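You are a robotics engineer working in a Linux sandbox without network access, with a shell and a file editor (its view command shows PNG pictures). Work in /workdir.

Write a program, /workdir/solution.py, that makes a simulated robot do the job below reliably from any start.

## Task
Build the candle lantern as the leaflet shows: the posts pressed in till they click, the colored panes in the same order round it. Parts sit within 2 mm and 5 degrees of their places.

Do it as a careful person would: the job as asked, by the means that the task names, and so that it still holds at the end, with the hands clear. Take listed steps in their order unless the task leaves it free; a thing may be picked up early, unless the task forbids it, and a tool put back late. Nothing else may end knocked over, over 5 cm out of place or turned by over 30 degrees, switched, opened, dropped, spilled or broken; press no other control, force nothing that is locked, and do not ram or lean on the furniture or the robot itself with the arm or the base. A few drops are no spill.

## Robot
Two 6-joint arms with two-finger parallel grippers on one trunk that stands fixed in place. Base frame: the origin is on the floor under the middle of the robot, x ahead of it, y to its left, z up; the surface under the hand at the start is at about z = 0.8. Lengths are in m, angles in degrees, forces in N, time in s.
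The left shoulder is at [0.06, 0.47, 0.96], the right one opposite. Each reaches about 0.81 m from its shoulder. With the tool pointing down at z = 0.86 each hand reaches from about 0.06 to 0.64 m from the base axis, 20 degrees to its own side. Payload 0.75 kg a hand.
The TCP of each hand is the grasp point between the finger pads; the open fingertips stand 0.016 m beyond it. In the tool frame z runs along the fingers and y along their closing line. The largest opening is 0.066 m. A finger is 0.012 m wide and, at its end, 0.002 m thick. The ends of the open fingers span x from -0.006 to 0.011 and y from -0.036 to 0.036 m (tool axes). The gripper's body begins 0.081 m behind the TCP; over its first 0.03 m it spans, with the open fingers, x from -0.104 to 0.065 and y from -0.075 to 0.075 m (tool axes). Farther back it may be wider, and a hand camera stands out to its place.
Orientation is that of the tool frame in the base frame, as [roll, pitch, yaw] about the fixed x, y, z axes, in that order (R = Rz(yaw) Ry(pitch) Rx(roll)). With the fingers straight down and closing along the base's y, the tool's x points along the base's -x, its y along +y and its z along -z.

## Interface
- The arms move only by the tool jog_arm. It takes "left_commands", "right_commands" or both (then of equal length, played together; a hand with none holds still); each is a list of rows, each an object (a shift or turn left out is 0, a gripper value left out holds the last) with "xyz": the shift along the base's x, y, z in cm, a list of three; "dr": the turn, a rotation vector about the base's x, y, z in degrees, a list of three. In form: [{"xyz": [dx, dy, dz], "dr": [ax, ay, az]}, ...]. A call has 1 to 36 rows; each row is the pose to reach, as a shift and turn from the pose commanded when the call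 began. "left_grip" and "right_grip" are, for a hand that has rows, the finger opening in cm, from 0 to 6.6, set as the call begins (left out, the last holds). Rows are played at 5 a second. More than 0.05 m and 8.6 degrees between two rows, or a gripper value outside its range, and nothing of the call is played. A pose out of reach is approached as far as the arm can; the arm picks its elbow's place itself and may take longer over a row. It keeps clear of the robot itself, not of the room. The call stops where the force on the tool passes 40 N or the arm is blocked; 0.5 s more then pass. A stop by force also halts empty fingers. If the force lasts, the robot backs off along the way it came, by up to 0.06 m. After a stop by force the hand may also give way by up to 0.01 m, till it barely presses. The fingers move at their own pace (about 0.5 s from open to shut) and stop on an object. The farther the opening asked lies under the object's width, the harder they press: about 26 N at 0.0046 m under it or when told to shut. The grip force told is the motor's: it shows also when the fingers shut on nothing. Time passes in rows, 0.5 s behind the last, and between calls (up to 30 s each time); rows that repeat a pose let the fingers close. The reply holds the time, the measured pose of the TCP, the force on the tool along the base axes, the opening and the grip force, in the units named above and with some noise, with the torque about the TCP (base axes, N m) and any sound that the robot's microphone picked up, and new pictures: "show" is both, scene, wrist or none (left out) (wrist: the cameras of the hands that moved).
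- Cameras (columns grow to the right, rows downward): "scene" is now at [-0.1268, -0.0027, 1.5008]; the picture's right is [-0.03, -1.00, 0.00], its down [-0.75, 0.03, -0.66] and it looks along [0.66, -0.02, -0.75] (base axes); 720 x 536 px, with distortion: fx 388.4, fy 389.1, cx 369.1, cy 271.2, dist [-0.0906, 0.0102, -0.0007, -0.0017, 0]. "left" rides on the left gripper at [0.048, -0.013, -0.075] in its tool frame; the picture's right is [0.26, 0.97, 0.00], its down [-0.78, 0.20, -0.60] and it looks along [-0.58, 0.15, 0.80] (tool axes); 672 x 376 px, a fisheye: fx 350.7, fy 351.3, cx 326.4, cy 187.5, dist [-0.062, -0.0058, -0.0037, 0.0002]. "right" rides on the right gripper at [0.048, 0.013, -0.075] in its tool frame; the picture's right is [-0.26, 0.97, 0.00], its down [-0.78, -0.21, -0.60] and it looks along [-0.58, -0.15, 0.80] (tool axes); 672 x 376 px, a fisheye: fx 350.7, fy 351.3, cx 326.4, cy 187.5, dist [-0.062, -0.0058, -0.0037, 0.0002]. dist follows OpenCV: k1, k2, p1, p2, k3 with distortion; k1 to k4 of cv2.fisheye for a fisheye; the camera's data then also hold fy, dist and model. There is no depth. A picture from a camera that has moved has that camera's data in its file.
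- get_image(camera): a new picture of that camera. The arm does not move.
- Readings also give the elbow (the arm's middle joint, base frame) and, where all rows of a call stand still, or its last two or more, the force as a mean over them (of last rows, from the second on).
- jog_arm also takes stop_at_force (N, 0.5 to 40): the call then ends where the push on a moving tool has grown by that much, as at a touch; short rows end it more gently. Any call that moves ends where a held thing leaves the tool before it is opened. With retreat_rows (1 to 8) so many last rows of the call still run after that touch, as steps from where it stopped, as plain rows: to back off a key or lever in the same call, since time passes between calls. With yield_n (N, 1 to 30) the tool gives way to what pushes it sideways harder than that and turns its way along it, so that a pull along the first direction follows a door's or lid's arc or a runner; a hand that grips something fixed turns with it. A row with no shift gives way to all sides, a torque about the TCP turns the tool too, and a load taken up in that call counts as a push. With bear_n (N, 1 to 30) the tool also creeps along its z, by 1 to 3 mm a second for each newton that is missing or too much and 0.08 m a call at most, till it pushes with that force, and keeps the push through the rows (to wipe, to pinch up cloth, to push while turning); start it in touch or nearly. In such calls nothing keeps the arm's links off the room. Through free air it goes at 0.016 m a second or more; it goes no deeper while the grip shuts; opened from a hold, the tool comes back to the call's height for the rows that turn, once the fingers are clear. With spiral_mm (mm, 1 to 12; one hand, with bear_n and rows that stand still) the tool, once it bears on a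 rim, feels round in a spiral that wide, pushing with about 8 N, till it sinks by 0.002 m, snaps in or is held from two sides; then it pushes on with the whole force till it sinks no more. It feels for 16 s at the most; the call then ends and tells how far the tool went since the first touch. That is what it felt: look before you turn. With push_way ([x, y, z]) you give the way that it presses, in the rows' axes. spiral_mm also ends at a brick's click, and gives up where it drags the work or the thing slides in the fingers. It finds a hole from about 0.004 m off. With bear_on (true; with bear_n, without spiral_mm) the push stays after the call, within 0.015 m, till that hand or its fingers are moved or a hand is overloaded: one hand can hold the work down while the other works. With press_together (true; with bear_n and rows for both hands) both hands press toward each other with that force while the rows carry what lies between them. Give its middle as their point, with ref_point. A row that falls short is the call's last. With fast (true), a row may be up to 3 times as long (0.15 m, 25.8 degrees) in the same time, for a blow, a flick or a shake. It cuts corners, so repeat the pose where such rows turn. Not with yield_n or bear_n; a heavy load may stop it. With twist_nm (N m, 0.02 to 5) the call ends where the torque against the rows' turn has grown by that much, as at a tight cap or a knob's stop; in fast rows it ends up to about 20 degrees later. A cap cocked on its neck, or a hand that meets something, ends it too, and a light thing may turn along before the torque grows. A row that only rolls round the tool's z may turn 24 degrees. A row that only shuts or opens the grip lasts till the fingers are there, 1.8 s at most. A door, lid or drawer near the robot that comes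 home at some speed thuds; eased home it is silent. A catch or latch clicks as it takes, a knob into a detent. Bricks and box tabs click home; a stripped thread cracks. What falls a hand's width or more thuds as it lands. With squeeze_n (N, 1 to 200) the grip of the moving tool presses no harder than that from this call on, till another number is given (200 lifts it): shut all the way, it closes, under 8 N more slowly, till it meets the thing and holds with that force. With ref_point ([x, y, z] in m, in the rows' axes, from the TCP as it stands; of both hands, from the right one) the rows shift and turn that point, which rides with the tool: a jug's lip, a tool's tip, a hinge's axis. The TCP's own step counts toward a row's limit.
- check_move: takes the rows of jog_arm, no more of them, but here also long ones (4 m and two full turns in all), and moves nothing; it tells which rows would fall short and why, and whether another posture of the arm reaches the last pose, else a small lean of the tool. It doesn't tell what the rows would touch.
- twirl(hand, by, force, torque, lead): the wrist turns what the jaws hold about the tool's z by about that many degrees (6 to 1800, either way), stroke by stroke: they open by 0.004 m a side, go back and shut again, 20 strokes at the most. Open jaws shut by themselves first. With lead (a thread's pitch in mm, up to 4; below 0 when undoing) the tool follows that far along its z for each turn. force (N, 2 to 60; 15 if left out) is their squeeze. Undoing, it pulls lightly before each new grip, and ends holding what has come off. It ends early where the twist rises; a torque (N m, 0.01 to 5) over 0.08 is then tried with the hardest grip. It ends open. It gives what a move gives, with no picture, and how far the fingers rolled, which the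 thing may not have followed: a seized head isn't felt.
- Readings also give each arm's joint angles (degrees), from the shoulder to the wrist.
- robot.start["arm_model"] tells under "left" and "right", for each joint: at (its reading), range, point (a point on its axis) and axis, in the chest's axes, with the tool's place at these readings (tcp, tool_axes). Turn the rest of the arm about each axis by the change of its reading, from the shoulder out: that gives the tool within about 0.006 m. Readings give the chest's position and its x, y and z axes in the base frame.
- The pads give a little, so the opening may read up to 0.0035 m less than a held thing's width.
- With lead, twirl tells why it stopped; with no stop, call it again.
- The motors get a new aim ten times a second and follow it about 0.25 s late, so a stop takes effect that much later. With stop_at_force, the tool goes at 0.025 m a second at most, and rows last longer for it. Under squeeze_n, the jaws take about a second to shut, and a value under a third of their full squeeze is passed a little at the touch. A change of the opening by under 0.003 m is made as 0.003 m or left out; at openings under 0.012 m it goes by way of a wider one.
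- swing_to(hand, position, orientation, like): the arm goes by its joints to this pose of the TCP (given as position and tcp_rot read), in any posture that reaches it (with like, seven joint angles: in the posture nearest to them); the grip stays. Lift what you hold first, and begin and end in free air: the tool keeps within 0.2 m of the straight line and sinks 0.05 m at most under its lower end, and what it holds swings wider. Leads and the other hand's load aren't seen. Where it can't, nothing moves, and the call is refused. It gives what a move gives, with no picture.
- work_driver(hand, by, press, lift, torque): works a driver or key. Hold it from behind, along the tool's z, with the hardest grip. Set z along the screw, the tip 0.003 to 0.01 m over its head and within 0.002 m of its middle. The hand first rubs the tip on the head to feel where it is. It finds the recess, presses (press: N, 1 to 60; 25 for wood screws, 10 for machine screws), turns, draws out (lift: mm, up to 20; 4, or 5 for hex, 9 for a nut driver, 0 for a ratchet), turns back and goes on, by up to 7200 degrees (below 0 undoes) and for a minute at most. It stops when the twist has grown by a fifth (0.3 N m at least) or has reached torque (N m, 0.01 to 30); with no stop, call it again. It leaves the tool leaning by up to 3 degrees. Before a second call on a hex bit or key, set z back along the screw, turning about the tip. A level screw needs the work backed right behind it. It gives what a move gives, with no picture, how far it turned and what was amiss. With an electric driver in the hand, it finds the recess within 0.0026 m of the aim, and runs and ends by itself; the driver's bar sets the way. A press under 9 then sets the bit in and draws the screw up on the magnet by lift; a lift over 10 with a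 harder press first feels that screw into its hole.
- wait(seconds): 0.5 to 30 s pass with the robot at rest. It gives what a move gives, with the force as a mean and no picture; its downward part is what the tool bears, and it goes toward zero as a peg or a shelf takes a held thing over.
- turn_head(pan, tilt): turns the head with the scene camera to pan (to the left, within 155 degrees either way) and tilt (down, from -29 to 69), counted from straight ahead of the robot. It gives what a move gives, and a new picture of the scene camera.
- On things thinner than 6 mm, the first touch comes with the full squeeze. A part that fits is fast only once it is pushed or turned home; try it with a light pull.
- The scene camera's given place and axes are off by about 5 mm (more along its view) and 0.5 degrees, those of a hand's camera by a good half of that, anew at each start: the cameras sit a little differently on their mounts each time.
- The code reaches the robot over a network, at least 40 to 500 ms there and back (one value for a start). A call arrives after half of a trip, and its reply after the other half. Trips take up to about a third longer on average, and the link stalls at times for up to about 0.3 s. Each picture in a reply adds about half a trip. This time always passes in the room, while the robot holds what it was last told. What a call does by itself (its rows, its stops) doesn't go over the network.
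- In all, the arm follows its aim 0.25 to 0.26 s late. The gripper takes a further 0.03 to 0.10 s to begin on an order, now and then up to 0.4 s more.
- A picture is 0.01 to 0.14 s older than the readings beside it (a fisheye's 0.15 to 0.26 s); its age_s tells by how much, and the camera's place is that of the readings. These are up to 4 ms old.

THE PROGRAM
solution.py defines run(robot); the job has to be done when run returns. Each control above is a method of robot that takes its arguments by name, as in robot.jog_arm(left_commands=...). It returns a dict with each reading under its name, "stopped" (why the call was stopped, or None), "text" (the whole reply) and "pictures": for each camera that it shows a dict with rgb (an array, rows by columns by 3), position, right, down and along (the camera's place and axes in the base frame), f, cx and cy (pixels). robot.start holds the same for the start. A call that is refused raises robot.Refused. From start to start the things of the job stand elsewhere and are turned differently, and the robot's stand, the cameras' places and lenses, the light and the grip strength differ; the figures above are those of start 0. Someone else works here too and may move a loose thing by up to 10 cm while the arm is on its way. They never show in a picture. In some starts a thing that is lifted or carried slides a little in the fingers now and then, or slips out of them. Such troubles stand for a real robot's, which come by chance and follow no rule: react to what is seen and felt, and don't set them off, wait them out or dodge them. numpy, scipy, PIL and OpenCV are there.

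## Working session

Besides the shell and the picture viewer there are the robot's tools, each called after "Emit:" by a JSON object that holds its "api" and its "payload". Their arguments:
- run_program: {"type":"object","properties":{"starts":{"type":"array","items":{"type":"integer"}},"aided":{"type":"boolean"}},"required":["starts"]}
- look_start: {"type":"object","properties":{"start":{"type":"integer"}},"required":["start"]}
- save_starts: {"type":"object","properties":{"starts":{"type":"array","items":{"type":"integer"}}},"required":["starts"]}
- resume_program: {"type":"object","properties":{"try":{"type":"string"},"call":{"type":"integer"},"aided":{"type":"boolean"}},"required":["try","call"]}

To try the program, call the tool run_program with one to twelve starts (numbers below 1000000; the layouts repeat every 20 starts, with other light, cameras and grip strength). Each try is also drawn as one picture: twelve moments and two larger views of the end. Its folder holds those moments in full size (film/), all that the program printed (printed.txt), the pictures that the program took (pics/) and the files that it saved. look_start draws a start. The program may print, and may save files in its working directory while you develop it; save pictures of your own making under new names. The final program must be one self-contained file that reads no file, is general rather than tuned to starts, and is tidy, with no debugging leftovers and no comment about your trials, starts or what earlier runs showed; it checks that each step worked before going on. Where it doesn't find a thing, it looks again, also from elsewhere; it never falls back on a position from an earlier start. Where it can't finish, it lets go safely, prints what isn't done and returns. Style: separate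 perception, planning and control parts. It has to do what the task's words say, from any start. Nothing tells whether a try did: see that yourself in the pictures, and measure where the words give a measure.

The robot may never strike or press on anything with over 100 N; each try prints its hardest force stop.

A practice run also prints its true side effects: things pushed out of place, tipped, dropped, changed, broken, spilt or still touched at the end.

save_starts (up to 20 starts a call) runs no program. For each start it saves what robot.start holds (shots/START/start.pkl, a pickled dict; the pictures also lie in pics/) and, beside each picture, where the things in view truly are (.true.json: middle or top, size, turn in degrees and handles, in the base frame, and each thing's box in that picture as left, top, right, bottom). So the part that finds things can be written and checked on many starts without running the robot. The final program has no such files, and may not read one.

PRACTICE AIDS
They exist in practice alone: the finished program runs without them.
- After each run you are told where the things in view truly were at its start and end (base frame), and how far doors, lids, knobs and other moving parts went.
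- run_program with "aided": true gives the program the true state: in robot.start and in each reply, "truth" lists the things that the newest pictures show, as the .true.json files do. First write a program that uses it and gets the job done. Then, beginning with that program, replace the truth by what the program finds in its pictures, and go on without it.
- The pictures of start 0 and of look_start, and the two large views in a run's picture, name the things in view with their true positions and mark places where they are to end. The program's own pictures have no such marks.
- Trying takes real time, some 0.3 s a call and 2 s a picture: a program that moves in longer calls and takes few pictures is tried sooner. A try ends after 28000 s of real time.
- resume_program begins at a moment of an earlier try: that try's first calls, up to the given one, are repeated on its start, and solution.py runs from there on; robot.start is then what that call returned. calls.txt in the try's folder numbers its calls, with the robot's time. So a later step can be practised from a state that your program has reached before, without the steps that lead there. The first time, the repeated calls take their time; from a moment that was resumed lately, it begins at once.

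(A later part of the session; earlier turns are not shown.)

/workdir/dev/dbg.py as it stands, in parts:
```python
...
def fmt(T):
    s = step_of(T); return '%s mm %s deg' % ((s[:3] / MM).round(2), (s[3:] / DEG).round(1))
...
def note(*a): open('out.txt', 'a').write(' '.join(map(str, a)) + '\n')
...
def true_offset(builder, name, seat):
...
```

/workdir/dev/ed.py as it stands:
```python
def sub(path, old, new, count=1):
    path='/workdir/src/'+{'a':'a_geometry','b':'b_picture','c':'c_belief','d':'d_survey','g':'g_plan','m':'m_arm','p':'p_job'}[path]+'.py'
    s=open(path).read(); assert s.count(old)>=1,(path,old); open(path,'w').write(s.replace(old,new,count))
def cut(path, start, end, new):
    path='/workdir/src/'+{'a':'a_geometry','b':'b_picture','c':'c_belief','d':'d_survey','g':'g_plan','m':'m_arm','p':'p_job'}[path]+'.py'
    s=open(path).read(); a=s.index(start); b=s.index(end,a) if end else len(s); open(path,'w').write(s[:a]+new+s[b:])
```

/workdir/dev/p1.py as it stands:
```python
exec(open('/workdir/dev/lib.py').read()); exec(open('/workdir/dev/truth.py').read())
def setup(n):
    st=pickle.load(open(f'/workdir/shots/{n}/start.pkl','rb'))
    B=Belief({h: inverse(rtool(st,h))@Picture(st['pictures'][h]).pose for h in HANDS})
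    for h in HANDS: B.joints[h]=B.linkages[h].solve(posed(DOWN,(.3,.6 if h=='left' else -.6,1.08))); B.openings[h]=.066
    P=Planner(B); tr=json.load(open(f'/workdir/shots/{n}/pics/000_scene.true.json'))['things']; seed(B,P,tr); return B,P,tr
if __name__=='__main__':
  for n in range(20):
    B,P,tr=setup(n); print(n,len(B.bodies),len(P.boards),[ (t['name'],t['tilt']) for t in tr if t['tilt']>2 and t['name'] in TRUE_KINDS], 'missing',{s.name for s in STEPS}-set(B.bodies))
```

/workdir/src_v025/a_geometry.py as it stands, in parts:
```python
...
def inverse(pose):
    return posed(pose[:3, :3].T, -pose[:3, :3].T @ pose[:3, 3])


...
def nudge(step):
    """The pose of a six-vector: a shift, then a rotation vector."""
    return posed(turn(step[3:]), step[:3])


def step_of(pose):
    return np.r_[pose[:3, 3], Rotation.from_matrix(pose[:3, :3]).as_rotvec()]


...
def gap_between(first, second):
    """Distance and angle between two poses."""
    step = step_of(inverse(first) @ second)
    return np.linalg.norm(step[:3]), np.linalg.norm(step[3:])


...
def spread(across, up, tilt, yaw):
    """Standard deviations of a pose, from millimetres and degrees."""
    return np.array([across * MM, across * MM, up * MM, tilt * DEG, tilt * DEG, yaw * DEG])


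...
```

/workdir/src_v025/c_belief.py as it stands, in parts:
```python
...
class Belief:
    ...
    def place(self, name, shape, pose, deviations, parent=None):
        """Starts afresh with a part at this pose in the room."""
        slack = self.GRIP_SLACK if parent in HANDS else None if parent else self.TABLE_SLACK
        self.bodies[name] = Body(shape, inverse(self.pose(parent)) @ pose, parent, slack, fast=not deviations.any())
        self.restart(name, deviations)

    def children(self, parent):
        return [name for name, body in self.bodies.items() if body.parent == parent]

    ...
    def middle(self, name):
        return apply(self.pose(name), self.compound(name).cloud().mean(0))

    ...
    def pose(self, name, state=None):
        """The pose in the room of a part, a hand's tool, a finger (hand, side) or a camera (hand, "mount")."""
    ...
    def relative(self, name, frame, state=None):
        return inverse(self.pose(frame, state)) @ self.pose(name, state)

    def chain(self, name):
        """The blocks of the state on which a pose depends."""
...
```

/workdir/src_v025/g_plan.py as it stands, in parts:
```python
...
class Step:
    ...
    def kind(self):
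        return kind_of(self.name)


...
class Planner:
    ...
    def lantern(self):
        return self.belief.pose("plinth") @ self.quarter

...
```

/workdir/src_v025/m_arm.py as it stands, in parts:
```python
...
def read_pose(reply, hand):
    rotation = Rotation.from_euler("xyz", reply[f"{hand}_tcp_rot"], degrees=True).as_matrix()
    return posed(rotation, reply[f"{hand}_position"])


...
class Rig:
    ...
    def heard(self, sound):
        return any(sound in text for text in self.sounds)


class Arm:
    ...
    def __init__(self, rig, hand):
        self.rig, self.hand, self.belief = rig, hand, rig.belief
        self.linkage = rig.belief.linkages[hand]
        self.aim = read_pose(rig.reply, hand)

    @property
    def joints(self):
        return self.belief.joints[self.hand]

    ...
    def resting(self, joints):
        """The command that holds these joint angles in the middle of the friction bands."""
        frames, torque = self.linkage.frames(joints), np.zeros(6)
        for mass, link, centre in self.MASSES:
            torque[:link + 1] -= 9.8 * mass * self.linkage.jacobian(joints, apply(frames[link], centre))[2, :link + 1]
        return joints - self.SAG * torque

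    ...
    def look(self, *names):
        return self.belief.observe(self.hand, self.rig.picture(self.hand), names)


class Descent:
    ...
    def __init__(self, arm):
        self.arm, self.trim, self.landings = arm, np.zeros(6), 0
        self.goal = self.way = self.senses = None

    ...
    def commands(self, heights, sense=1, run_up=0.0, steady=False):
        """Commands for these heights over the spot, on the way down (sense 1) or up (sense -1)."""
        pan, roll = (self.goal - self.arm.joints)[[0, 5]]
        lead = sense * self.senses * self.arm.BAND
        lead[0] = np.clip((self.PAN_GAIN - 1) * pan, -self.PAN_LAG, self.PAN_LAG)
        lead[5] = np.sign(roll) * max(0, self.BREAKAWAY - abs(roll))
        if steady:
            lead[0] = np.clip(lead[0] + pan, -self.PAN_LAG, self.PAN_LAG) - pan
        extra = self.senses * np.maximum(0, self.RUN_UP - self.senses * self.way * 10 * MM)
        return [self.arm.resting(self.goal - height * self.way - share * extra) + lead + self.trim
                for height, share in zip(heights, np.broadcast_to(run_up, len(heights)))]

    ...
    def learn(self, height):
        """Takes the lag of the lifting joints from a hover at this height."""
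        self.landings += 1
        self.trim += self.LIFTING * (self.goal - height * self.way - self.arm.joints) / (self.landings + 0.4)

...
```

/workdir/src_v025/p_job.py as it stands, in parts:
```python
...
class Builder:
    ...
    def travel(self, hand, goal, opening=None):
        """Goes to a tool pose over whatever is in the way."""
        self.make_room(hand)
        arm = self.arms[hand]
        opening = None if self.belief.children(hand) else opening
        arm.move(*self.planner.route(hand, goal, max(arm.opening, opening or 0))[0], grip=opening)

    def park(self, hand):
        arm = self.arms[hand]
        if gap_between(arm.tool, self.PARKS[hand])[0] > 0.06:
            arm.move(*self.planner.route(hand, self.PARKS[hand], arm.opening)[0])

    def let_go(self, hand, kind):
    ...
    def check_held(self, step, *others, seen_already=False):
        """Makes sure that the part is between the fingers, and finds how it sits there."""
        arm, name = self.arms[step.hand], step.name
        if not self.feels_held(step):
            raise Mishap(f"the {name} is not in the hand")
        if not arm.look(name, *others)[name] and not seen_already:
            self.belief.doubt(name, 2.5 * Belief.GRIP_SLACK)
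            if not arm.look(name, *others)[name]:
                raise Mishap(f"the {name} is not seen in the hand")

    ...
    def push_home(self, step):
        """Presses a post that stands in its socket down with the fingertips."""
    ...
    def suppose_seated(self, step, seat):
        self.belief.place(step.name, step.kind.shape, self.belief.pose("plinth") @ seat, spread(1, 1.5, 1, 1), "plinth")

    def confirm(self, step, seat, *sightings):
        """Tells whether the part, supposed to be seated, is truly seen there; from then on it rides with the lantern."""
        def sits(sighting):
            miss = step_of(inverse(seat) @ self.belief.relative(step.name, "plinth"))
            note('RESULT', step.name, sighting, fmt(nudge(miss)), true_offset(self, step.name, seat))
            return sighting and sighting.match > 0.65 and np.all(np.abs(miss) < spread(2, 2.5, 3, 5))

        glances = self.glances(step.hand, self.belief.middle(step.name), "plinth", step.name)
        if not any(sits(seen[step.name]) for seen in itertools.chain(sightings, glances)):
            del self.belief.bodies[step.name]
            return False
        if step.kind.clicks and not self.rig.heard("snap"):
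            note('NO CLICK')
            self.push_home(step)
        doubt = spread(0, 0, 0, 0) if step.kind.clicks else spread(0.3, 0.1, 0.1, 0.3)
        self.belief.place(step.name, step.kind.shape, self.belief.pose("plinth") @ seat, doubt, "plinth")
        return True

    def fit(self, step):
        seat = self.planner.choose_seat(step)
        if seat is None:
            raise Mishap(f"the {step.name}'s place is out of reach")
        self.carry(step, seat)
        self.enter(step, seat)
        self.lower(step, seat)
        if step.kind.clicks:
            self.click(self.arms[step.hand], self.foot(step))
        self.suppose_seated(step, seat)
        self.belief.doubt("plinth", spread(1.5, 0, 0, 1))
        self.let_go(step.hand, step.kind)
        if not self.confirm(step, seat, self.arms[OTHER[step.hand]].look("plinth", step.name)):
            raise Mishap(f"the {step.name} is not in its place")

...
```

```bash
cd /workdir && cat src/g_plan.py; cat dev/mock.py dev/truth.py dev/sm.py
```

```text
# ======================================================================================
# Planning: the leaflet's steps, grips, routes, and where the lantern has to stand for them
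# ======================================================================================

DOWN = turn(Y * np.pi)


def grip(along, height, tilt, roll=0):
    """The tool in a part's frame, from millimetres and degrees; it leans toward its camera, that is toward -x."""
    return shift(along * MM, 0, height * MM) @ turn(X * roll * DEG) @ turn(-Y * tilt * DEG) @ DOWN @ shift(x=-3 * MM)


@dataclass
class Kind:
    """How a kind of part is handled."""
    shape: Shape
    grips: list
    symmetry: int       # turns about its z axis that leave it alike
    width: float        # between the pads
    opening: float      # of the fingers on their way to it
    easy_tilt: float    # of the tool, up to which the part and its place stay well in view
    lift: float = 0.0   # that frees it from its rack
    depth: float = 0.0  # from the rim of its place down to its seat
    foot: float = 0.0   # height of the face that goes in first
    half: float = 0.0   # half the length of that face
    play: float = 0.0   # to each side, in its place
    glide: float = 0.0  # how far it may slide down by itself where the fingers cannot follow
    covers: bool = False  # it hides the lantern from the camera of the hand that holds it
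    clicks: bool = False  # it has to be pressed home

    @property
    def loose(self):
        """The opening that lets it go."""
        return self.width + 12 * MM

    def fingers(self):
        """Points on the gripper as it holds the part and as it lets go."""
        return np.vstack([gripper_cloud(self.width), gripper_cloud(self.loose)])

    def turns(self):
        return np.array([turn(Z * 2 * np.pi * k / self.symmetry) for k in range(self.symmetry)])

    def holds(self):
        """Tool poses in the part's frame, by turn and grip."""
        return self.turns()[:, None] @ np.array(self.grips)

    def awkwardness(self):
        """By grip: a cost for leaning, and for holding higher up than the first grip does."""
        return np.array([(lean_of(pose @ DOWN) / self.easy_tilt) ** 2 + max(0, (pose - self.grips[0])[2, 3]) / (5 * MM)
                         for pose in self.grips])


KINDS = {
    "plinth": Kind(PLINTH, [shift(y=side * 41 * MM) @ grip(-tilt / 5, 8 - tilt / 30, tilt)
                            for side in (-1, 1) for tilt in (0, 15, 30)], 4, 42 * MM, 58 * MM, 30 * DEG),
    "candle": Kind(CANDLE, [grip(0, 42, 0), grip(0, 42, 7), grip(0, 50, 0), grip(0, 50, 7), grip(0, 40, 15), grip(0, 40, 30),
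                            grip(0, 38, 45), grip(0, 32, 60)],
                   12, 37.5 * MM, 62 * MM, 30 * DEG, lift=15 * MM, depth=11 * MM, play=0.85 * MM),
    "post": Kind(POST, [grip(0, 62, 0), grip(0, 45, 12), grip(0, 38, 24), grip(-8, 30, 60)],
                 4, 16 * MM, 42 * MM, 9 * DEG, lift=25 * MM, depth=10 * MM, foot=-10 * MM, half=4.5 * MM, play=0.35 * MM,
                 clicks=True),
    "pin": Kind(POST, [grip(0, 118, 0), grip(0, 118, 12), grip(0, 117, 24)], 4, 6 * MM, 26 * MM, 9 * DEG),
    "pane": Kind(PANE, [grip(-20, 86, 0), grip(-15, 86, 15), grip(-15, 87, 25), grip(-20, 88, 35), grip(-28, 86, 43)],
                 2, 3 * MM, 24 * MM, 28 * DEG, lift=25 * MM, depth=100 * MM, half=43 * MM, play=0.7 * MM, glide=20 * MM),
    "top": Kind(TOP, [grip(-10 if tilt == 0 else 0, 54 if roll == 0 else 52, tilt, roll) for tilt in (0, 15, 30, 45)
                      for roll in (0, -20, 20, -35, 35)],
                2, 14 * MM, 44 * MM, 30 * DEG, lift=15 * MM, depth=11 * MM, half=30 * MM, play=1.5 * MM, covers=True),
}


def kind_of(name):
    return KINDS[name.split()[-1]]


@dataclass(eq=False)
class Step:
    """A part, the hand that fits it and its seat in the lantern's frame."""
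    name: str
    hand: str
    seat: np.ndarray
    any_side: bool = False  # the lantern still looks alike from all four sides

    @property
    def kind(self):
        return kind_of(self.name)


STEPS = [
    Step("candle", "left", shift(z=-11 * MM), any_side=True),
    Step("first post", "left", shift(48 * MM, 48 * MM), any_side=True),
    Step("second post", "left", shift(48 * MM, -48 * MM)),
    Step("third post", "left", shift(-48 * MM, 48 * MM)),
    Step("fourth post", "left", shift(-48 * MM, -48 * MM)),
    Step("pink pane", "right", level(-48 * MM, 0, 0, 90 * DEG), any_side=True),
    Step("blue pane", "right", level(0, 48 * MM, 0, 0)),
    Step("green pane", "right", level(0, -48 * MM, 0, 0)),
    Step("yellow pane", "right", level(48 * MM, 0, 0, 90 * DEG)),
    Step("top", "right", shift(z=100 * MM)),
]


def gripper_cloud(opening):
    """Points on the fingers and, with a margin, on the gripper's body, in the tool's frame."""
    blade = FINGER_HULLS[0]
    ends = blade.points[np.unique(np.sort(blade.simplices[:, [[0, 1], [1, 2], [2, 0]]].reshape(-1, 2)), axis=0)]
    finger = np.vstack([*np.linspace(ends[:, 0], ends[:, 1], 7), FINGER_HULLS[1].points[::2]]) + Y * opening / 2
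    body = np.mgrid[-108:70:16, -79:80:15.8, -109:-76:16].reshape(3, -1).T
    body = body[(body[:, 2] == -77) | (np.abs(body[:, 0] + 20) == 88) | (np.abs(body[:, 1]) > 78)]
    wrist = np.mgrid[-60:61:30, -60:61:30, -220:-120:30].reshape(3, -1).T
    return np.vstack([finger, finger * (1, -1, 1), body * MM, wrist * MM])


class Obstacles:
    """Shapes at their poses, the table and, if the bench's frame is given, the clutter on it."""

    def __init__(self, items, bench=None):
        self.items = [(shape, inverse(pose)) for shape, pose in items]
        self.bench = bench

    def add(self, shape, pose):
        self.items.append((shape, inverse(pose)))

    def solid_gap(self, points):
        return min([points[:, 2].min() - TABLE] + [shape.distance(apply(view, points)) for shape, view in self.items])

    def clutter_gap(self, points):
        return np.inf if self.bench is None else CLUTTER.distance(apply(inverse(self.bench), points))

    def clearance(self, points):
        return min(self.solid_gap(points), self.clutter_gap(points))

    def crowding(self, tool, cloud, least_gap=1 * MM):
        """A cost that grows as the gripper comes near something; infinite where it leaves less than the least gap."""
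        points = apply(tool, cloud)
        gap = self.solid_gap(points)
        if gap < least_gap:
            return np.inf
        return max(0.0, 1 - gap / (10 * MM)) ** 2 + max(0.0, 1 - self.clutter_gap(points) / (10 * MM))


def squares_gap(stands, pose, half):
    """The gap between the plinth, at each of the stands, and a rectangle on the table."""
    local = inverse(level(*pose[:3, 3], yaw_of(pose))) @ stands
    centres, axes = local[:, :2, 3], local[:, :2, :2]
    along_rectangle = np.abs(centres) - half - 62 * MM * np.abs(axes).sum(2)
    along_plinth = np.abs(np.einsum("ni,nij->nj", centres, axes)) - 62 * MM - np.einsum("i,nij->nj", half, np.abs(axes))
    return np.maximum(along_rectangle.max(1), along_plinth.max(1))


class Planner:
    """Chooses grips, routes and stands from what is believed. It moves nothing."""

    HEADROOM, ROUTE_GAP, STAND_GAP, SAFE_HEIGHT = 16 * MM, 20 * MM, 8 * MM, 0.945
    SPARE, SLIDE_COST, BEARABLE_COST = 0.45, 2.0, 6.0
    SIGHT = np.array([-0.5, 0, 0.87])

    def __init__(self, belief):
        self.belief, self.linkages = belief, belief.linkages
        self.quarter, self.blur = np.eye(4), 0.0

    @property
    def lantern(self):
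        return self.belief.pose("plinth") @ self.quarter

    @property
    def bench(self):
        """The frame midway between the mats, if they have been found."""
        return between(*map(self.belief.pose, MATS), 0.5) if MATS[0] in self.belief.bodies else None

    def seated(self):
        return self.belief.children("plinth")

    def obstacles(self, *without):
        parts = [(body.shape, self.belief.pose(name)) for name, body in self.belief.bodies.items()
                 if name not in without and body.parent not in HANDS]
        return Obstacles(parts, self.bench)

    def traffic(self, hand):
        """The obstacles to a hand, with the other hand and the room that it needs to set down what it holds."""
        obstacles, other = self.obstacles(), OTHER[hand]
        obstacles.add(GRIPPER_ROOM, self.belief.pose(other))
        for name, drop in itertools.product(self.belief.children(other), (0, 0.06, 0.12)):
            obstacles.add(GRIPPER_ROOM, raised(self.belief.pose(other), -drop))
            obstacles.add(kind_of(name).shape, raised(self.belief.pose(name), -drop))
        return obstacles

    def varied(self, costs):
        """After a failure the costs are blurred, so that the next try goes another way."""
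        return costs + self.blur * self.belief.random.random(np.shape(costs))

    # Grips

    def hold_costs(self, hand, kind, pose, heights, obstacles, cloud, least_gap=1 * MM):
        """By turn and grip: the cost of holding a part from the lower to the upper height over this pose."""
        lower, upper = (raised(pose, height) @ kind.holds() for height in heights)
        costs = np.maximum(self.linkages[hand].strain(lower), self.linkages[hand].strain(upper))
        for index in zip(*np.nonzero(np.isfinite(costs))):
            costs[index] += obstacles.crowding(lower[index], cloud, least_gap)
        return costs

    def pick_costs(self, step):
        kind = step.kind
        return kind.awkwardness() + self.hold_costs(step.hand, kind, self.belief.pose(step.name), (0, kind.lift),
                                                    self.obstacles(step.name), gripper_cloud(kind.opening))

    def cheapest(self, kind, costs):
        best = np.unravel_index(self.varied(costs).argmin(), costs.shape)
        return kind.holds()[best] if np.isfinite(costs[best]) else None

    def choose_hold(self, step):
        """The tool's pose in the part's frame that serves best to take it and to fit it, or None."""
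        kind, picks = step.kind, self.pick_costs(step)
        costs = picks + self.hold_costs(step.hand, kind, self.lantern @ step.seat, (kind.glide, kind.depth + self.HEADROOM),
                                        self.obstacles(step.name), kind.fingers()).min(0)
        return self.cheapest(kind, costs)

    def choose_push(self, step):
        """The tool's pose in a post's frame at which the fingertips stand on it, round its pin."""
        kind = KINDS["pin"]
        costs = kind.awkwardness() + self.hold_costs(step.hand, kind, self.belief.pose(step.name), (0, 0),
                                                     self.obstacles(step.name), kind.fingers())
        return self.cheapest(kind, costs)

    def choose_seat(self, step):
        """Among the turns of the seat that are alike: the best for the part as it is held, or None."""
        kind = replace(step.kind, grips=[self.belief.relative(step.hand, step.name)])
        costs = self.hold_costs(step.hand, kind, self.lantern @ step.seat, (kind.glide, kind.depth + self.HEADROOM / 2),
                                self.obstacles(), kind.fingers(), -5 * MM)[:, 0]
        return self.quarter @ step.seat @ kind.turns()[costs.argmin()] if np.isfinite(costs.min()) else None

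    def release_height(self, kind, tool):
        """How far over this pose the fingers have to stay."""
        obstacles, cloud, highest = self.obstacles(), kind.fingers(), 1.4 * kind.glide
        return next((height for height in np.arange(0, highest, 2 * MM)
                     if obstacles.solid_gap(apply(raised(tool, height), cloud)) > 2 * MM), highest)

    def dip_offsets(self, step, seat, pattern):
        """A search pattern, given outward from the shoulder and across in units of the play, in the seat's frame."""
        outward = unit(apply(inverse(self.belief.pose("plinth") @ seat), self.linkages[step.hand].shoulder)[:2] * -1)
        offsets = step.kind.play * pattern @ np.array([outward, outward[::-1] * (-1, 1)])
        return offsets[np.linalg.norm(offsets, axis=1) < 2 * MM]

    def as_gripped(self, hand, name, hold):
        """A part's pose in the tool's frame once the pads have squared and centred it."""
        step = step_of(self.belief.relative(name, hand) @ hold)
        return nudge(step * (1, 0, 1, 0, 1, 0)) @ inverse(hold)

    def neighbours(self, name):
        """The loose parts nearest to a part; they help to tell it from its like."""
        place = self.belief.pose(name)[:3, 3]
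        gaps = {other: np.linalg.norm(self.belief.pose(other)[:3, 3] - place)
                for other in self.belief.children(None) if other not in (name, *MATS)}
        return [other for other in sorted(gaps, key=gaps.get)[:2] if gaps[other] < 0.12]

    # Routes

    def within_reach(self, hand, tool, pivot):
        """The pose, leaned toward the shoulder about the pivot as far as elbow and wrist require."""
        axis = unit(np.cross(pivot - self.linkages[hand].shoulder, Z))
        leaned = np.array([shift(*pivot) @ turn(axis * angle) @ shift(*-pivot) @ tool
                           for angle in np.arange(0, 80, 2) * DEG])
        joints = self.linkages[hand].solve(leaned)
        return leaned[np.argmax((joints[:, 2] > Linkage.LOW[2] + 2 * DEG) & (joints[:, 4] < Linkage.HIGH[4] - 2 * DEG))]

    def load(self, hand, opening):
        """Points on the gripper and on what it holds, in the tool's frame."""
        held = [apply(self.belief.relative(name, hand), body.shape.cloud())
                for name, body in self.belief.bodies.items() if body.parent == hand]
        return np.vstack([gripper_cloud(opening), *held])

    def route(self, hand, goal, opening):
        """Tool poses that lead up, across and down to the goal, no higher than it takes, and the gap that they leave."""
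        linkage, cloud, obstacles = self.linkages[hand], self.load(hand, opening), self.traffic(hand)

        def climb(tool, height):
            points = apply(tool, cloud)
            lowest = points[points[:, 2].argmin()]
            rises = np.linspace(0, max(0, height - lowest[2]), 2 + int(max(0, height - lowest[2]) / (25 * MM)))
            return [self.within_reach(hand, raised(tool, rise), lowest + Z * rise) for rise in rises]

        routes = []
        for height in np.arange(0.8, 1.03, 0.03):
            up, down = climb(self.belief.pose(hand), height), climb(goal, height)
            first, last = linkage.solve(up[-1]), linkage.solve(down[-1])
            count = 2 + int(np.max(np.abs(last - first) / (np.array([3, 3, 5, 6, 6, 6.5]) * DEG)))
            across = [linkage.tool(joints) for joints in np.linspace(first, last, count)]
            gap = min(obstacles.clearance(apply(tool, cloud)) for tool in across)
            routes.append((up[1:] + across + down[::-1], gap))
            if gap > self.ROUTE_GAP:
                break
        return max(routes, key=lambda route: route[1])

    def viewpoints(self, hand, target):
        """Tool poses, the best first, from which the hand's camera sees the target between the open fingers.

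        They keep over the tallest part, wherever that may stand. Beside a working hand, those across its view are best.
        """
        linkage, eye, other = self.linkages[hand], self.belief.mounts[hand][:3, 3], OTHER[hand]
        heading, obstacles = np.arctan2(*(target - linkage.shoulder)[1::-1]), self.traffic(hand)
        cloud, views = gripper_cloud(66 * MM), []
        for yaw, tilt, distance in itertools.product(range(-80, 81, 20), range(0, 51, 10), (0.23, 0.27, 0.31, 0.35, 0.4)):
            rotation = turn(Z * (heading + yaw * DEG)) @ turn(-Y * tilt * DEG) @ DOWN
            tool = posed(rotation, target - apply(rotation, eye * (1, 0, 1) + distance * self.SIGHT))
            cost = linkage.strain(tool) + 10 * distance + (yaw / 60) ** 2
            if self.belief.children(other):
                cost += ((tilt - 25) / 15) ** 2 + 1.5 * (tool[:3, 1] @ self.belief.pose(other)[:3, 1]) ** 2
            else:
                cost += (tilt / 30) ** 2
            points = apply(tool, cloud)
            if np.isfinite(cost) and points[:, 2].min() > self.SAFE_HEIGHT and obstacles.clearance(points) > self.ROUTE_GAP:
                views.append((self.varied(cost), tool))
        return (tool for _, tool in sorted(views, key=lambda view: view[0]))

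    # Stands

    def stand_costs(self, steps, stands, spare):
        """By step and stand of the lantern: the cost of the best way to do the step."""
        costs = []
        for step in steps:
            kind, linkage = step.kind, self.linkages[step.hand]
            earlier = Obstacles([(PLINTH, self.lantern)] + [(other.kind.shape, self.lantern @ other.seat)
                                                            for other in STEPS[:STEPS.index(step)]])
            if self.belief.children(step.hand) == [step.name]:
                kind, picks = replace(kind, grips=[self.belief.relative(step.hand, step.name)]), 0
            else:
                picks = self.pick_costs(step).min(0) if step.name in self.belief.bodies else kind.awkwardness()
            cloud, holds = kind.fingers(), raised(step.seat, kind.glide) @ kind.holds()
            fixed = picks + np.array([[earlier.crowding(self.lantern @ hold, cloud) for hold in row] for row in holds])
            tools = stands[:, None] @ holds[np.isfinite(fixed)]
            strain = np.maximum(linkage.strain(tools, spare),
                                linkage.strain(raised(tools, kind.depth + self.HEADROOM - kind.glide), spare))
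            costs.append(np.min(strain + fixed[np.isfinite(fixed)], axis=1, initial=np.inf))
        return np.array(costs)

    @staticmethod
    def merits(costs):
        """For each stand: the worth of the steps that it serves in a row, less their costs."""
        served = np.cumprod(np.isfinite(costs), axis=0).astype(bool)
        worth = np.r_[100, np.full(len(costs) - 1, 8)][:, None]
        return np.where(served, np.maximum(worth - costs, 0), 0).sum(0)

    def stand_gaps(self, stands):
        """How far the lantern would be from the loose things and from the ends of the known table."""
        local = inverse(self.bench) @ stands
        depth, extent = local[:, 0, 3], 62 * MM * np.abs(local[:, 0, :2]).sum(1)
        gaps = [depth - extent + 115 * MM, 125 * MM - depth - extent]
        for name in set(self.belief.children(None)) - {"plinth"}:
            pose = self.belief.pose(name)
            flat = level(*pose[:3, 3], yaw_of(pose))
            points = apply(inverse(flat) @ pose, self.belief.bodies[name].shape.cloud())[:, :2]
            gaps.append(squares_gap(stands, flat @ shift(*(points.min(0) + points.max(0)) / 2), np.ptp(points, 0) / 2))
        return np.min(gaps, axis=0)

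    def free_stands(self, yaws):
        """Stands between the mats, a centimetre apart."""
        places = apply(self.bench, np.mgrid[-0.06:0.061:0.01, -0.1:0.101:0.01, 0:1].reshape(3, -1).T)
        stands = np.array([level(x, y, PLINTH_TOP, yaw) for yaw in yaws for x, y, _ in places])
        return stands[self.stand_gaps(stands) > self.STAND_GAP]

    def choose_quarter(self, steps):
        """While the lantern is alike from all sides, names its sides as suits the coming steps best."""
        if steps[0].any_side:
            quarters = KINDS["plinth"].turns()
            self.quarter = quarters[self.merits(self.stand_costs(steps, self.belief.pose("plinth") @ quarters, 0.1)).argmax()]

    def better_stand(self, steps):
        """Where the lantern should be slid for the coming steps, or None if it may stay."""
        self.choose_quarter(steps)
        now = self.lantern
        costs = self.stand_costs(steps, now[None], 0.1)
        if costs[0, 0] < self.BEARABLE_COST and not steps[0].any_side:
            return None
        stands = self.free_stands(yaw_of(now) + np.arange(0, 360, 7.5) * DEG)
        turns = wrap(np.arctan2(stands[:, 1, 0], stands[:, 0, 0]) - yaw_of(now), (90 if steps[0].any_side else 360) * DEG)
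        effort = self.SLIDE_COST + np.abs(turns) / (90 * DEG) + np.linalg.norm(stands[:, :2, 3] - now[:2, 3], axis=1) / 0.1
        for spare in (self.SPARE, self.SPARE / 2):
            gains = self.merits(self.stand_costs(steps, stands, spare)) - effort - self.merits(costs)
            if gains.max(initial=0) > 0:
                return level(*stands[gains.argmax(), :3, 3], yaw_of(now) + turns[gains.argmax()])
        return None

    def slide_path(self, goal, turning):
        """Stands on the way to the goal; where a turning corner needs room, the way gives it."""
        now = self.lantern
        count = 2 + int(max(abs(turning) / (6 * DEG), np.linalg.norm(goal[:2, 3] - now[:2, 3]) / 0.012))
        steps = np.array([shift(x, y) for x, y in np.mgrid[-0.04:0.041:0.004, -0.06:0.061:0.004].reshape(2, -1).T])
        path = [now]
        for share in np.linspace(0, 1, count)[1:]:
            stands = steps @ level(*(now + share * (goal - now))[:3, 3], yaw_of(now) + share * turning)
            lack = np.maximum(0, self.STAND_GAP - self.stand_gaps(stands))
            path.append(stands[np.argmin(np.linalg.norm(steps[:, :2, 3], axis=1) + 5 * lack)])

    def choose_stroke(self, goal, favourite):
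        """Hand, handle, hold and stands of the stroke that slides the lantern farthest toward the goal."""
        seated, strokes, free = self.seated(), [], [hand for hand in HANDS if not self.belief.children(hand)]
        turning = wrap(yaw_of(goal) - yaw_of(self.lantern))
        for way in [turning] + [turning - np.sign(turning) * 2 * np.pi] * int(abs(turning) > 150 * DEG):
            path = self.slide_path(goal, way)
            for hand, name in itertools.product(free, seated or ["plinth"]):
                kind = kind_of(name)
                holds = kind.holds().reshape(-1, 4, 4)
                tools = (path @ inverse(self.lantern) @ self.belief.pose(name))[:, None] @ holds
                strain = self.linkages[hand].strain(tools, 0.15)
                reached = np.cumprod(np.isfinite(strain), axis=0).astype(bool)
                for index in np.nonzero(reached[1])[0]:
                    count = reached[:, index].sum()
                    cost = (strain[:count, index].max() + np.tile(kind.awkwardness(), kind.symmetry)[index]
                            + 2 * (hand != favourite) + {"pane": 4, "candle": 8}.get(name.split()[-1], 0))
                    strokes.append((cost + 12 * (1 - count / len(path)) + 4 * (count < len(path)), hand, name,
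                                    holds[index], path[:count], tools[:count, index]))
        loose = self.obstacles("plinth", *seated)
        for _, hand, name, hold, stands, tools in sorted(strokes, key=lambda stroke: stroke[0]):
            cloud = gripper_cloud(kind_of(name).opening)
            if (np.isfinite(self.obstacles(name).crowding(tools[0], cloud))
                    and all(np.isfinite(loose.crowding(tool, cloud)) for tool in tools)):
                return hand, name, hold, stands
        return None
import sys,os,pickle,json
os.makedirs('/workdir/tmp/mock',exist_ok=True); os.chdir('/workdir/tmp/mock')
exec(open('/workdir/solution.py').read())
CL=gripper_cloud(.066)
class Mock:
    class Refused(Exception): pass
    def __init__(s,n):
        s.start=pickle.load(open(f'/workdir/shots/{n}/start.pkl','rb')); s.start['truth']=json.load(open(f'/workdir/shots/{n}/pics/000_scene.true.json'))['things']
        s.aim={h:read_pose(s.start,h) for h in HANDS}; s.w={h:.066 for h in HANDS}; s.t=0; s.q={h:Linkage(h).solve(s.aim[h]) for h in HANDS}; s.pics=0
    def reply(s):
        r={'time_s':s.t,'stopped':None,'heard':'snap','truth':[]}
        for h in HANDS:
            T=Linkage(h).tool(s.q[h]); r[h+'_position']=T[:3,3]; r[h+'_tcp_rot']=Rotation.from_matrix(T[:3,:3]).as_euler('xyz',degrees=True); r[h+'_width']=max(s.w[h],.036 if s.w[h]==0 else 0); r[h+'_contact_force']=[0,0,0]
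        return r
    def settle(s,h):
        a=Arm.__new__(Arm); a.linkage=Linkage(h); c=a.linkage.solve(s.aim[h]); c=2*c-a.resting(c)
        if np.any(c<Linkage.LOW-3*DEG) or np.any(c>Linkage.HIGH+3*DEG): print('LIMIT',h,c/DEG)
        s.q[h]=s.q[h]+.05*(c-s.q[h]); s.q[h]=np.clip(s.q[h],c-Arm.BAND,c+Arm.BAND)
    def swing_to(s,hand,position,orientation):
        s.aim[hand]=posed(Rotation.from_euler('xyz',orientation,degrees=True).as_matrix(),position); s.settle(hand); s.t+=1; return s.reply()
    def turn_head(s,pan,tilt): return {**s.reply(),'pictures':s.start['pictures']}
    def jog_arm(s,**k):
        for h in HANDS:
            if h+'_commands' in k:
                a=s.aim[h]; assert 1<=len(k[h+'_commands'])<=36
                for c in k[h+'_commands']:
                    n=posed(turn(np.array(c['dr'])*DEG)@a,a[:3,3]+np.array(c['xyz'])/100); d,g=gap_between(s.aim[h],n); assert d<.05 and g<8.6*DEG; s.aim[h]=n; s.settle(h); s.t+=.2; s.gap=min(getattr(s,'gap',1),GRIPPER.distance(apply(inverse(s.aim[OTHER[h]])@n,CL)))
                if h+'_grip' in k: s.w[h]=k[h+'_grip']/100
        s.t+=.7; return s.reply()
def look(self,*names): self.rig.robot.r.t+=1; self.rig.robot.r.pics+=1; return {n:Sighting(100,1) for n in names}
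Arm.look=look; Builder.feels_held=lambda s,step: True
for n in map(int,sys.argv[1:]):
    if os.path.exists('out.txt'): os.remove('out.txt')
    m=Mock(n); t0=time.process_time(); run(m); o=open('out.txt').read(); builtins.print(n,'cpu %.0f'%(time.process_time()-t0),'pics',m.pics,'handgap %.0f'%(m.gap/MM),'limits',o.count('LIMIT'),o[o.find('Traceback'):] if 'Traceback' in o else o.splitlines()[-1])

# ---- development helpers: seeding from the truth
TRUE_KINDS = {'lantern plinth': ('plinth', 9), 'votive candle': ('candle', -24), 'lantern top': ('top', -28.5), 'grooved post': ('post', -50.5)}
TRUE_KINDS.update({c + ' pane': (c + ' pane', -49) for c in ('pink', 'blue', 'green', 'yellow')})
def true_pose(t):
    name, dz = TRUE_KINDS[t['name']]
    R = turn(Z * t['yaw'] * DEG)
    return name, posed(R, np.array(t['centre']) + Z * dz * MM)
def seed(belief, planner, truth):
    posts = sorted([t for t in truth if t['name'] == 'grooved post'], key=lambda t: t['centre'][1])
    for t in truth:
        if t['name'] in TRUE_KINDS:
            name, pose = true_pose(t)
            if name == 'post': name = ('first', 'second', 'third', 'fourth')[posts.index(t)] + ' post'
            belief.place(name, kind_of(name).shape, pose, spread(4, .5 if name == 'plinth' else 1, .2 if name == 'plinth' else 1, 2))
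    posts = [belief.pose(n) for n in belief.bodies if n.endswith('post')]; panes = [belief.pose(n) for n in belief.bodies if n.endswith('pane')]
    mats = [level(*np.mean(posts, 0)[:2, 3], MAT_TOP, wrap(yaw_of(posts[0]), np.pi / 2)) @ shift(x=-.055), level(*np.mean(panes, 0)[:2, 3], MAT_TOP, wrap(yaw_of(panes[0]), np.pi / 2)) @ shift(y=.065)]
    for n, T in zip(MATS, mats): belief.place(n, MAT, T, spread(3, .5, .2, 1))
    planner.boards = mats
import sys,re,glob
for d in sys.argv[1:]:
  for run in sorted(glob.glob(f'/workdir/runs/{d}*')):
    L=open(run+'/out.txt').read().splitlines(); o=[]; h=s=0; low={}
    for l in L+['=====  ']:
        if l.startswith('====='):
            if h: o[-1]+=f' h{h}s{s}'
            o.append('\n  '+l[6:9] if 0 else '| '+l[6:9]); h=s=0
        elif l.startswith('hold'): o[-1]+=':'+l.split()[-1]
        elif l.startswith('  hover'): h+=1
        elif l.startswith('  SINK'): s+=1
        elif l.startswith('stroke'): o[-1]+=' [%s%s]'%(l.split()[1][0],l.split()[2][:2])
        elif l.startswith('  press'): p=l.split()[1]
        elif l.startswith('RESULT') and 'post' in l: o[-1]+=' p'+p
        elif l.startswith(('PRINT','NO CLICK','STOPPED')): o[-1]+=' <'+re.sub(r'PRINT (While fitting the [a-z ]+:)?','',l)[:70]+'>'
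    print(run.split('/')[-1],' '.join(o[:-1]))
```

```bash
cd /workdir
cat > tmp/fix1.py <<'E'
exec(open('/workdir/dev/ed.py').read())
# 2
sub('p','''        if not arm.look(name, *others)[name] and not seen_already:''','''        if arm.look(name, *others)[name].missing and not seen_already:''')
# 1 + 5
cut('p','    def confirm(self','    def fit(self','''    def sits(self, step, seat, sighting):
        miss = step_of(inverse(seat) @ self.belief.relative(step.name, "plinth"))
        note('RESULT', step.name, sighting, fmt(nudge(miss)), true_offset(self, step.name, seat))
        return sighting and sighting.match > 0.65 and np.all(np.abs(miss) < spread(2, 2.5, 3, 5))

    def confirm(self, step, seat, *sightings):
        """Tells whether the part, supposed to be seated, is truly seen there; from then on it rides with the lantern."""
        glances = self.glances(step.hand, self.belief.middle(step.name), "plinth", step.name)
        for seen in itertools.chain(sightings, glances):
            if self.sits(step, seat, seen[step.name]):
                break
            self.suppose_seated(step, seat)
        else:
            del self.belief.bodies[step.name]
            return False
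        if step.kind.clicks and not self.rig.heard("snap"):
            note('NO CLICK')
            self.push_home(step)
        doubt = spread(0, 0, 0, 0) if step.kind.clicks else spread(0.3, 0.1, 0.1, 0.3)
        self.belief.place(step.name, step.kind.shape, self.belief.pose("plinth") @ seat, doubt, "plinth")
        return True

''')
# 3
sub('m','''        self.aim = read_pose(rig.reply, hand)

    @property
    def joints''','''        self.aim = read_pose(rig.reply, hand)
        self.trim = np.zeros(6)  # what the commands have been found to lack at this place

    @property
    def joints''')
sub('m','return joints - self.SAG * torque','return joints - self.SAG * torque + self.trim')
sub('m','''        self.arm, self.trim, self.landings = arm, np.zeros(6), 0''','''        self.arm, self.landings = arm, 0''')
sub('m',''' + lead + self.trim
''',''' + lead
''')
sub('m','''        self.trim += self.LIFTING''','''        self.arm.trim += self.LIFTING''')
sub('p','''        arm = self.arms[hand]
        opening = None if self.belief.children(hand) else opening
''','''        arm = self.arms[hand]
        opening = None if self.belief.children(hand) else opening
        arm.trim[:] = 0
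''')
sub('p','''        if gap_between(arm.tool, self.PARKS[hand])[0] > 0.06:
''','''        if gap_between(arm.tool, self.PARKS[hand])[0] > 0.06:
            arm.trim[:] = 0
''')
E
python3 tmp/fix1.py && grep -n "lowered" -A1 runs/025_start27/out.txt | head -60; grep -c . runs/025_start27/out.txt; grep -n "press" runs/025_start27/out.txt | head -30
```

```text
59:lowered #67 t163 F [-4.1, 5.9, -3.2] w 0.0356 
60-[[-0.67, 0.26, -11.3], [-0.67, 0.26, -11.3]] release 0.0
--
122:lowered #133 t289 F [1.9, -1.5, 2.7] w 0.0151 
123-[[0.32, 0.22, -8.87], [0.32, 0.22, -8.88]] release 0.0
--
163:lowered #178 t382 F [8.3, -9.2, 3.8] w 0.0151 
164-[[0.42, -0.22, -8.62], [0.42, -0.24, -8.59]] release 0.0
--
199:lowered #218 t472 F [-3.2, 4.3, 0.5] w 0.0151 
200-[[0.57, 0.35, -3.45], [0.57, 0.33, -3.41]] release 0.0
--
203:lowered #221 t476 F [-3.3, 4.5, -0.7] w 0.0151 
204-[[0.17, -0.12, -9.05], [0.17, -0.11, -9.03]] release 0.0
--
303:lowered #327 t747 F [5.1, -5.7, 2.3] w 0.0151 
304-[[-0.06, 0.36, -8.91], [-0.06, 0.34, -8.93]] release 0.0
--
345:lowered #377 t867 F [2.2, 1.3, 2.4] w 0.0017 
346-[[1.04, -0.65, -100.05], [0.93, 0.12, -104.2]] release 0.0
--
373:lowered #409 t941 F [-0.3, 0.9, -0.6] w 0.0017 
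374-[[0.29, 0.51, -99.25], [0.29, 0.45, -99.31]] release 0.0
--
410:lowered #449 t1024 F [2.1, 2.3, 1.2] w 0.0017 
411-[[0.07, 0.59, -99.57], [0.07, 0.83, -99.46]] release 0.0
--
450:lowered #494 t1126 F [3.0, 1.2, 2.6] w 0.0017 
451-[[0.29, 0.35, -100.57], [0.29, 0.93, -100.66]] release 0.0
--
478:lowered #527 t1200 F [1.2, 1.5, 0.9] w 0.0106 
479-[[0.28, 0.19, -10.55], [0.28, 0.19, -10.44]] release 0.0
482
124:  press 8 z -0.3 #134 t293 F [3.5, -3.4, 12.8] w 0.0151 
125:  press 12 z -0.4 #135 t295 F [-0.2, -1.1, 16.1] w 0.0151 
126:  press 16 z -0.5 #136 t297 F [3.8, -5.8, 20.9] w 0.0151 
127:  press 20 z -0.7 #137 t299 F [0.9, -0.6, 21.5] w 0.0151 
128:  press 24 z -1.7 #138 t301 F [4.3, -6.6, 26.6] w 0.0151  ('heard', 'snap')
165:  press 8 z -0.2 #179 t387 F [-4.4, 4.5, 9.9] w 0.0151 
166:  press 12 z -0.4 #180 t389 F [2.4, -3.9, 16.0] w 0.0151 
167:  press 16 z -0.5 #181 t391 F [4.7, -4.9, 18.6] w 0.0151 
168:  press 20 z -1.8 #182 t393 F [3.4, -3.6, 22.0] w 0.0151  ('heard', 'snap')
205:  press 8 z -0.4 #222 t481 F [-1.0, 0.4, 9.2] w 0.0151 
206:  press 12 z -0.7 #223 t483 F [-2.2, 3.7, 13.1] w 0.0151 
207:  press 16 z -1.6 #224 t485 F [1.2, -1.9, 17.1] w 0.0151  ('heard', 'snap')
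305:  press 8 z -0.4 #328 t751 F [-3.5, 4.1, 10.2] w 0.0151 
306:  press 12 z -1.5 #329 t753 F [-2.5, 3.5, 13.6] w 0.0151  ('heard', 'snap')
```

```bash
cd /workdir && head -40 runs/025_start52/out.txt | cut -c1-260; cat dev/lib.py | head -50; cat dev/p3.py
```

```text
===== candle
survey {'post mat': '[386.87 366.75 808.  ] mm [0. 0. 0.] deg', 'pane mat': '[ 384.26 -209.74  808.  ] mm [ 0.  0. -3.] deg', 'plinth': '[351.35  78.15 818.  ] mm [ 0.  0. 34.] deg', 'top': '[ 308.55 -140.34  808.  ] mm [ 0.  0. 76.] deg', 'yellow pane': '[ 30
view left cam [-0.09  0.1   0.23] tilt 0
  look 8 left plinth:250/0.99 post mat:61/0.98 pane mat:103/0.64
view left cam [-0.    0.14  0.23] tilt 0
  look 10 left plinth:227/0.99 post mat:26/0.96 pane mat:138/0.67
view left cam [-0.13 -0.    0.23] tilt 0
  look 12 left candle:52/0.90 fourth post:98/0.89 third post:117/0.98
view left cam [-0.1   0.09  0.23] tilt 0
  look 14 left candle:58/0.98 fourth post:81/0.95 third post:18/0.94
inspected [507.1  434.43 818.18] mm [-5.7 95.   4.6] deg
PRINT While fitting the candle: the candle is out of reach.
===== candle
survey {'post mat': '[386.87 366.75 808.  ] mm [0. 0. 0.] deg', 'pane mat': '[ 384.27 -209.85  808.  ] mm [ 0.  0. -3.] deg', 'plinth': '[351.35  78.1  818.  ] mm [ 0.  0. 34.] deg', 'top': '[ 308.55 -140.39  808.  ] mm [ 0.  0. 76.] deg', 'yellow pane': '[ 30
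view left cam [-0.05  0.12  0.23] tilt 0
  look 20 left plinth:237/0.96 post mat:98/0.99 pane mat:164/0.75
view left cam [-0.15  0.03  0.27] tilt 0
  look 22 left plinth:234/0.95 post mat:118/0.98 pane mat:59/1.00
view left cam [-0.14 -0.    0.23] tilt 0
  look 24 left candle:55/0.87 fourth post:104/0.88 third post:124/0.98
view left cam [-0.13 -0.11  0.21] tilt 10
  look 26 left candle:50/0.96 fourth post:66/0.88 third post:169/0.95
inspected [509.06 435.27 817.35] mm [-5.7 92.1  5.4] deg
PRINT While fitting the candle: the candle is out of reach.
===== candle
survey {'post mat': '[386.87 366.75 808.  ] mm [0. 0. 0.] deg', 'pane mat': '[ 384.27 -209.85  808.  ] mm [ 0.  0. -3.] deg', 'plinth': '[351.35  78.1  818.  ] mm [ 0.  0. 34.] deg', 'top': '[ 308.55 -140.39  808.  ] mm [ 0.  0. 76.] deg', 'yellow pane': '[ 30
view left cam [-0.12  0.07  0.23] tilt 0
  look 32 left plinth:247/0.98 post mat:60/0.92 pane mat:71/0.66
view left cam [-0.    0.13  0.23] tilt 0
  look 34 left plinth:227/0.99 post mat:35/0.94 pane mat:133/0.71
view left cam [-0.13  0.11  0.21] tilt 10
  look 36 left candle:48/0.98 fourth post:133/0.98 third post:17/0.88
view left cam [-0.16 -0.06  0.2 ] tilt 10
  look 38 left candle:38/0.84 fourth post:168/0.97 third post:108/0.98
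inspected [509.95 434.23 818.06] mm [-6.3 91.8  6. ] deg
hold candle [ 1.5  0.  34.6] mm [  0. -60.   0.] deg tilt 60
  look 40 left candle:98/0.84 fourth post:0/0.00 third post:0/0.00
  look 42 left candle:117/0.80 fourth post:0/0.00 third post:0/0.00
reach candle [  5.19   3.   -15.67] mm [ 0.7 -1.3  0.1] deg
gripped #44 t162 F [8.7, 0.6, 9.5] w 0.0348 
import glob,pickle,json,sys,time
from scipy.optimize import least_squares
exec(''.join(open(f).read() for f in sorted(glob.glob('/workdir/src/[a-y]_*.py'))))
np.set_printoptions(linewidth=200,suppress=True,precision=2)
def rtool(r,h): return posed(Rotation.from_euler('xyz',r[h+'_tcp_rot'],degrees=True).as_matrix(),r[h+'_position'])
def drawpts(pic,sets,scale=2,gamma=0.7):
    im=cv2.resize((255*(np.clip(pic.rgb[:,:,::-1],0,255)/255.)**gamma).astype(np.uint8),None,fx=scale,fy=scale,interpolation=cv2.INTER_CUBIC)
    for uv,col in sets:
        for u in np.asarray(uv).reshape(-1,2):
            if np.all(np.abs(u)<5000): cv2.circle(im,tuple(np.round(((u+0.5)*scale-0.5)*16).astype(int)),14,col,-1,cv2.LINE_AA,4)
    return im
def sheet(path,ims,cols):
    H=max(i.shape[0] for i in ims);W=max(i.shape[1] for i in ims);M=np.zeros((-(-len(ims)//cols)*H,cols*W,3),np.uint8)
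    for k,im in enumerate(ims): r,c=divmod(k,cols); M[r*H:r*H+im.shape[0],c*W:c*W+im.shape[1]]=im
    cv2.imwrite(path,M)
def label(im,t,y=14): cv2.putText(im,t,(4,y),0,0.5,(0,0,255),1); return im
def commands(L,h):
    """per call: (index, list of commanded joints per row, reply)"""
    K=Linkage(h); aim=rtool(L[0][2],h); out=[]
    for i,(n,k,r) in enumerate(L):
        if n=='swing_to' and k['hand']==h: aim=posed(Rotation.from_euler('xyz',k['orientation'],degrees=True).as_matrix(),k['position']); out.append((i,np.array([K.solve(aim)]),r)) if 'like' in k else 0
        if h+'_commands' in k:
            P=[posed(turn(np.array(c['dr'])*DEG)@aim,aim[:3,3]+np.array(c['xyz'])/100) for c in k[h+'_commands']]; aim=P[-1]
            if r['stopped']: aim=rtool(r,h)
            out.append((i,np.array([K.solve(p) for p in P]),r))
    return out
class _R: pass
def armof(h):
    a=Arm.__new__(Arm); a.linkage=Linkage(h); return a
SHAPES=lambda n: MAT if n in MATS else kind_of(n).shape
def loadpic(path):
    d=json.load(open(path[:-4]+'.json')); d['rgb']=cv2.imread(path)[:,:,::-1]; return d
def lookdata(run,n):
    """belief before look n, the picture, hand, names"""
    hand,names,before=pickle.load(open(f'{run}/bel_{n:03d}.pkl','rb')); mean,cov,blocks,bodies,joints,openings,mounts=pickle.loads(before)
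    B=Belief(mounts); B.mean,B.covariance,B.blocks,B.joints,B.openings=mean,cov,blocks,joints,openings
    for k,b in bodies.items(): B.bodies[k]=Body(SHAPES(k),*b)
    L=pickle.load(open(run+'/log.pkl','rb')); k=sum(1 for x in L[:n+1] if x[0]=='get_image' and x[1]['camera']==hand)
    return B,Picture(loadpic(sorted(glob.glob(f'{run}/pics/*_{hand}.png'))[k])),hand,names
def zoom(pic,sets,centre,half,size=600,flip=True):
    s=size/(2*half); x,y=centre
    M=np.array([[s,0,-(x-half)*s+(s-1)/2*0],[0,s,-(y-half)*s]]); im=cv2.warpAffine((255*(pic.rgb[:,:,::-1]/255.)**.7).astype(np.uint8),M,(size,size),flags=cv2.INTER_CUBIC)
    for uv,col in sets:
        for u in np.asarray(uv).reshape(-1,2):
            if np.all(np.abs(u)<3000): cv2.circle(im,tuple(np.round((M@[*u,1])*16).astype(int).tolist()),18,col,-1,cv2.LINE_AA,4)
    return im[::-1,::-1].copy() if flip else im
__name__='x'
exec(open('/workdir/dev/p1.py').read())
def desc(T): return '(%.3f %.3f %.0f)'%(*T[:2,3],yaw_of(T)/DEG)
for n in map(int,sys.argv[1:]):
    B,P,tr=setup(n); t0=time.process_time(); o=[]; o.append(str(n))
    for k,step in enumerate(STEPS):
        stage=[s for s in STEPS[k:] if s.hand==step.hand]
        goal=P.better_stand(stage)
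        if goal is not None:
            o.append('[')
            for i in range(5):
                d=step_of(inverse(P.lantern)@goal)
                if np.linalg.norm(d[:3])<.006 and abs(d[5])<3*DEG: break
                st=P.choose_stroke(goal,step.hand)
                if st is None: print('      NO STROKE'); break
                hand,name,hold,stands=st
                o.append(' '.join(map(str,(hand[0]+name[:2]+'%.0f'%(lean_of(hold@DOWN)/DEG),len(stands),'gap %.0f'%(P.stand_gaps(stands).min()/MM),(P.stand_gaps(stands)/MM).round() if P.stand_gaps(stands).min()<0 else '')))+']')
                B.place('plinth',PLINTH,stands[-1]@inverse(P.quarter),spread(1,1,1,1))
        hold=P.choose_hold(step)
        if hold is None: o.append(step.name+':NOHOLD(%s)'%np.isfinite(P.pick_costs(step)).sum()); B.place(step.name,step.kind.shape,P.lantern@step.seat,spread(1,1,1,1),'plinth'); continue
        K=B.linkages[step.hand]; B.joints[step.hand]=K.solve(B.pose(step.name)@hold); q0=B.joints[step.hand]
        B.place(step.name,step.kind.shape,B.pose(step.name),spread(1,1,1,1),step.hand)
        seat=P.choose_seat(step)
        if seat is None: o.append(step.name+':NOSEAT'); seat=P.quarter@step.seat
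        else: o.append('%s:%.0f'%(step.name[:2],lean_of(hold@DOWN)/DEG))
        rh=P.release_height(step.kind,B.pose('plinth')@seat@hold); o[-1]+='^%.0f'%(rh/MM) if rh else ''
        B.place(step.name,step.kind.shape,B.pose('plinth')@seat,spread(1,1,1,1),'plinth')
    print('  ',' '.join(o),'t %.1f'%(time.process_time()-t0),flush=True)
```

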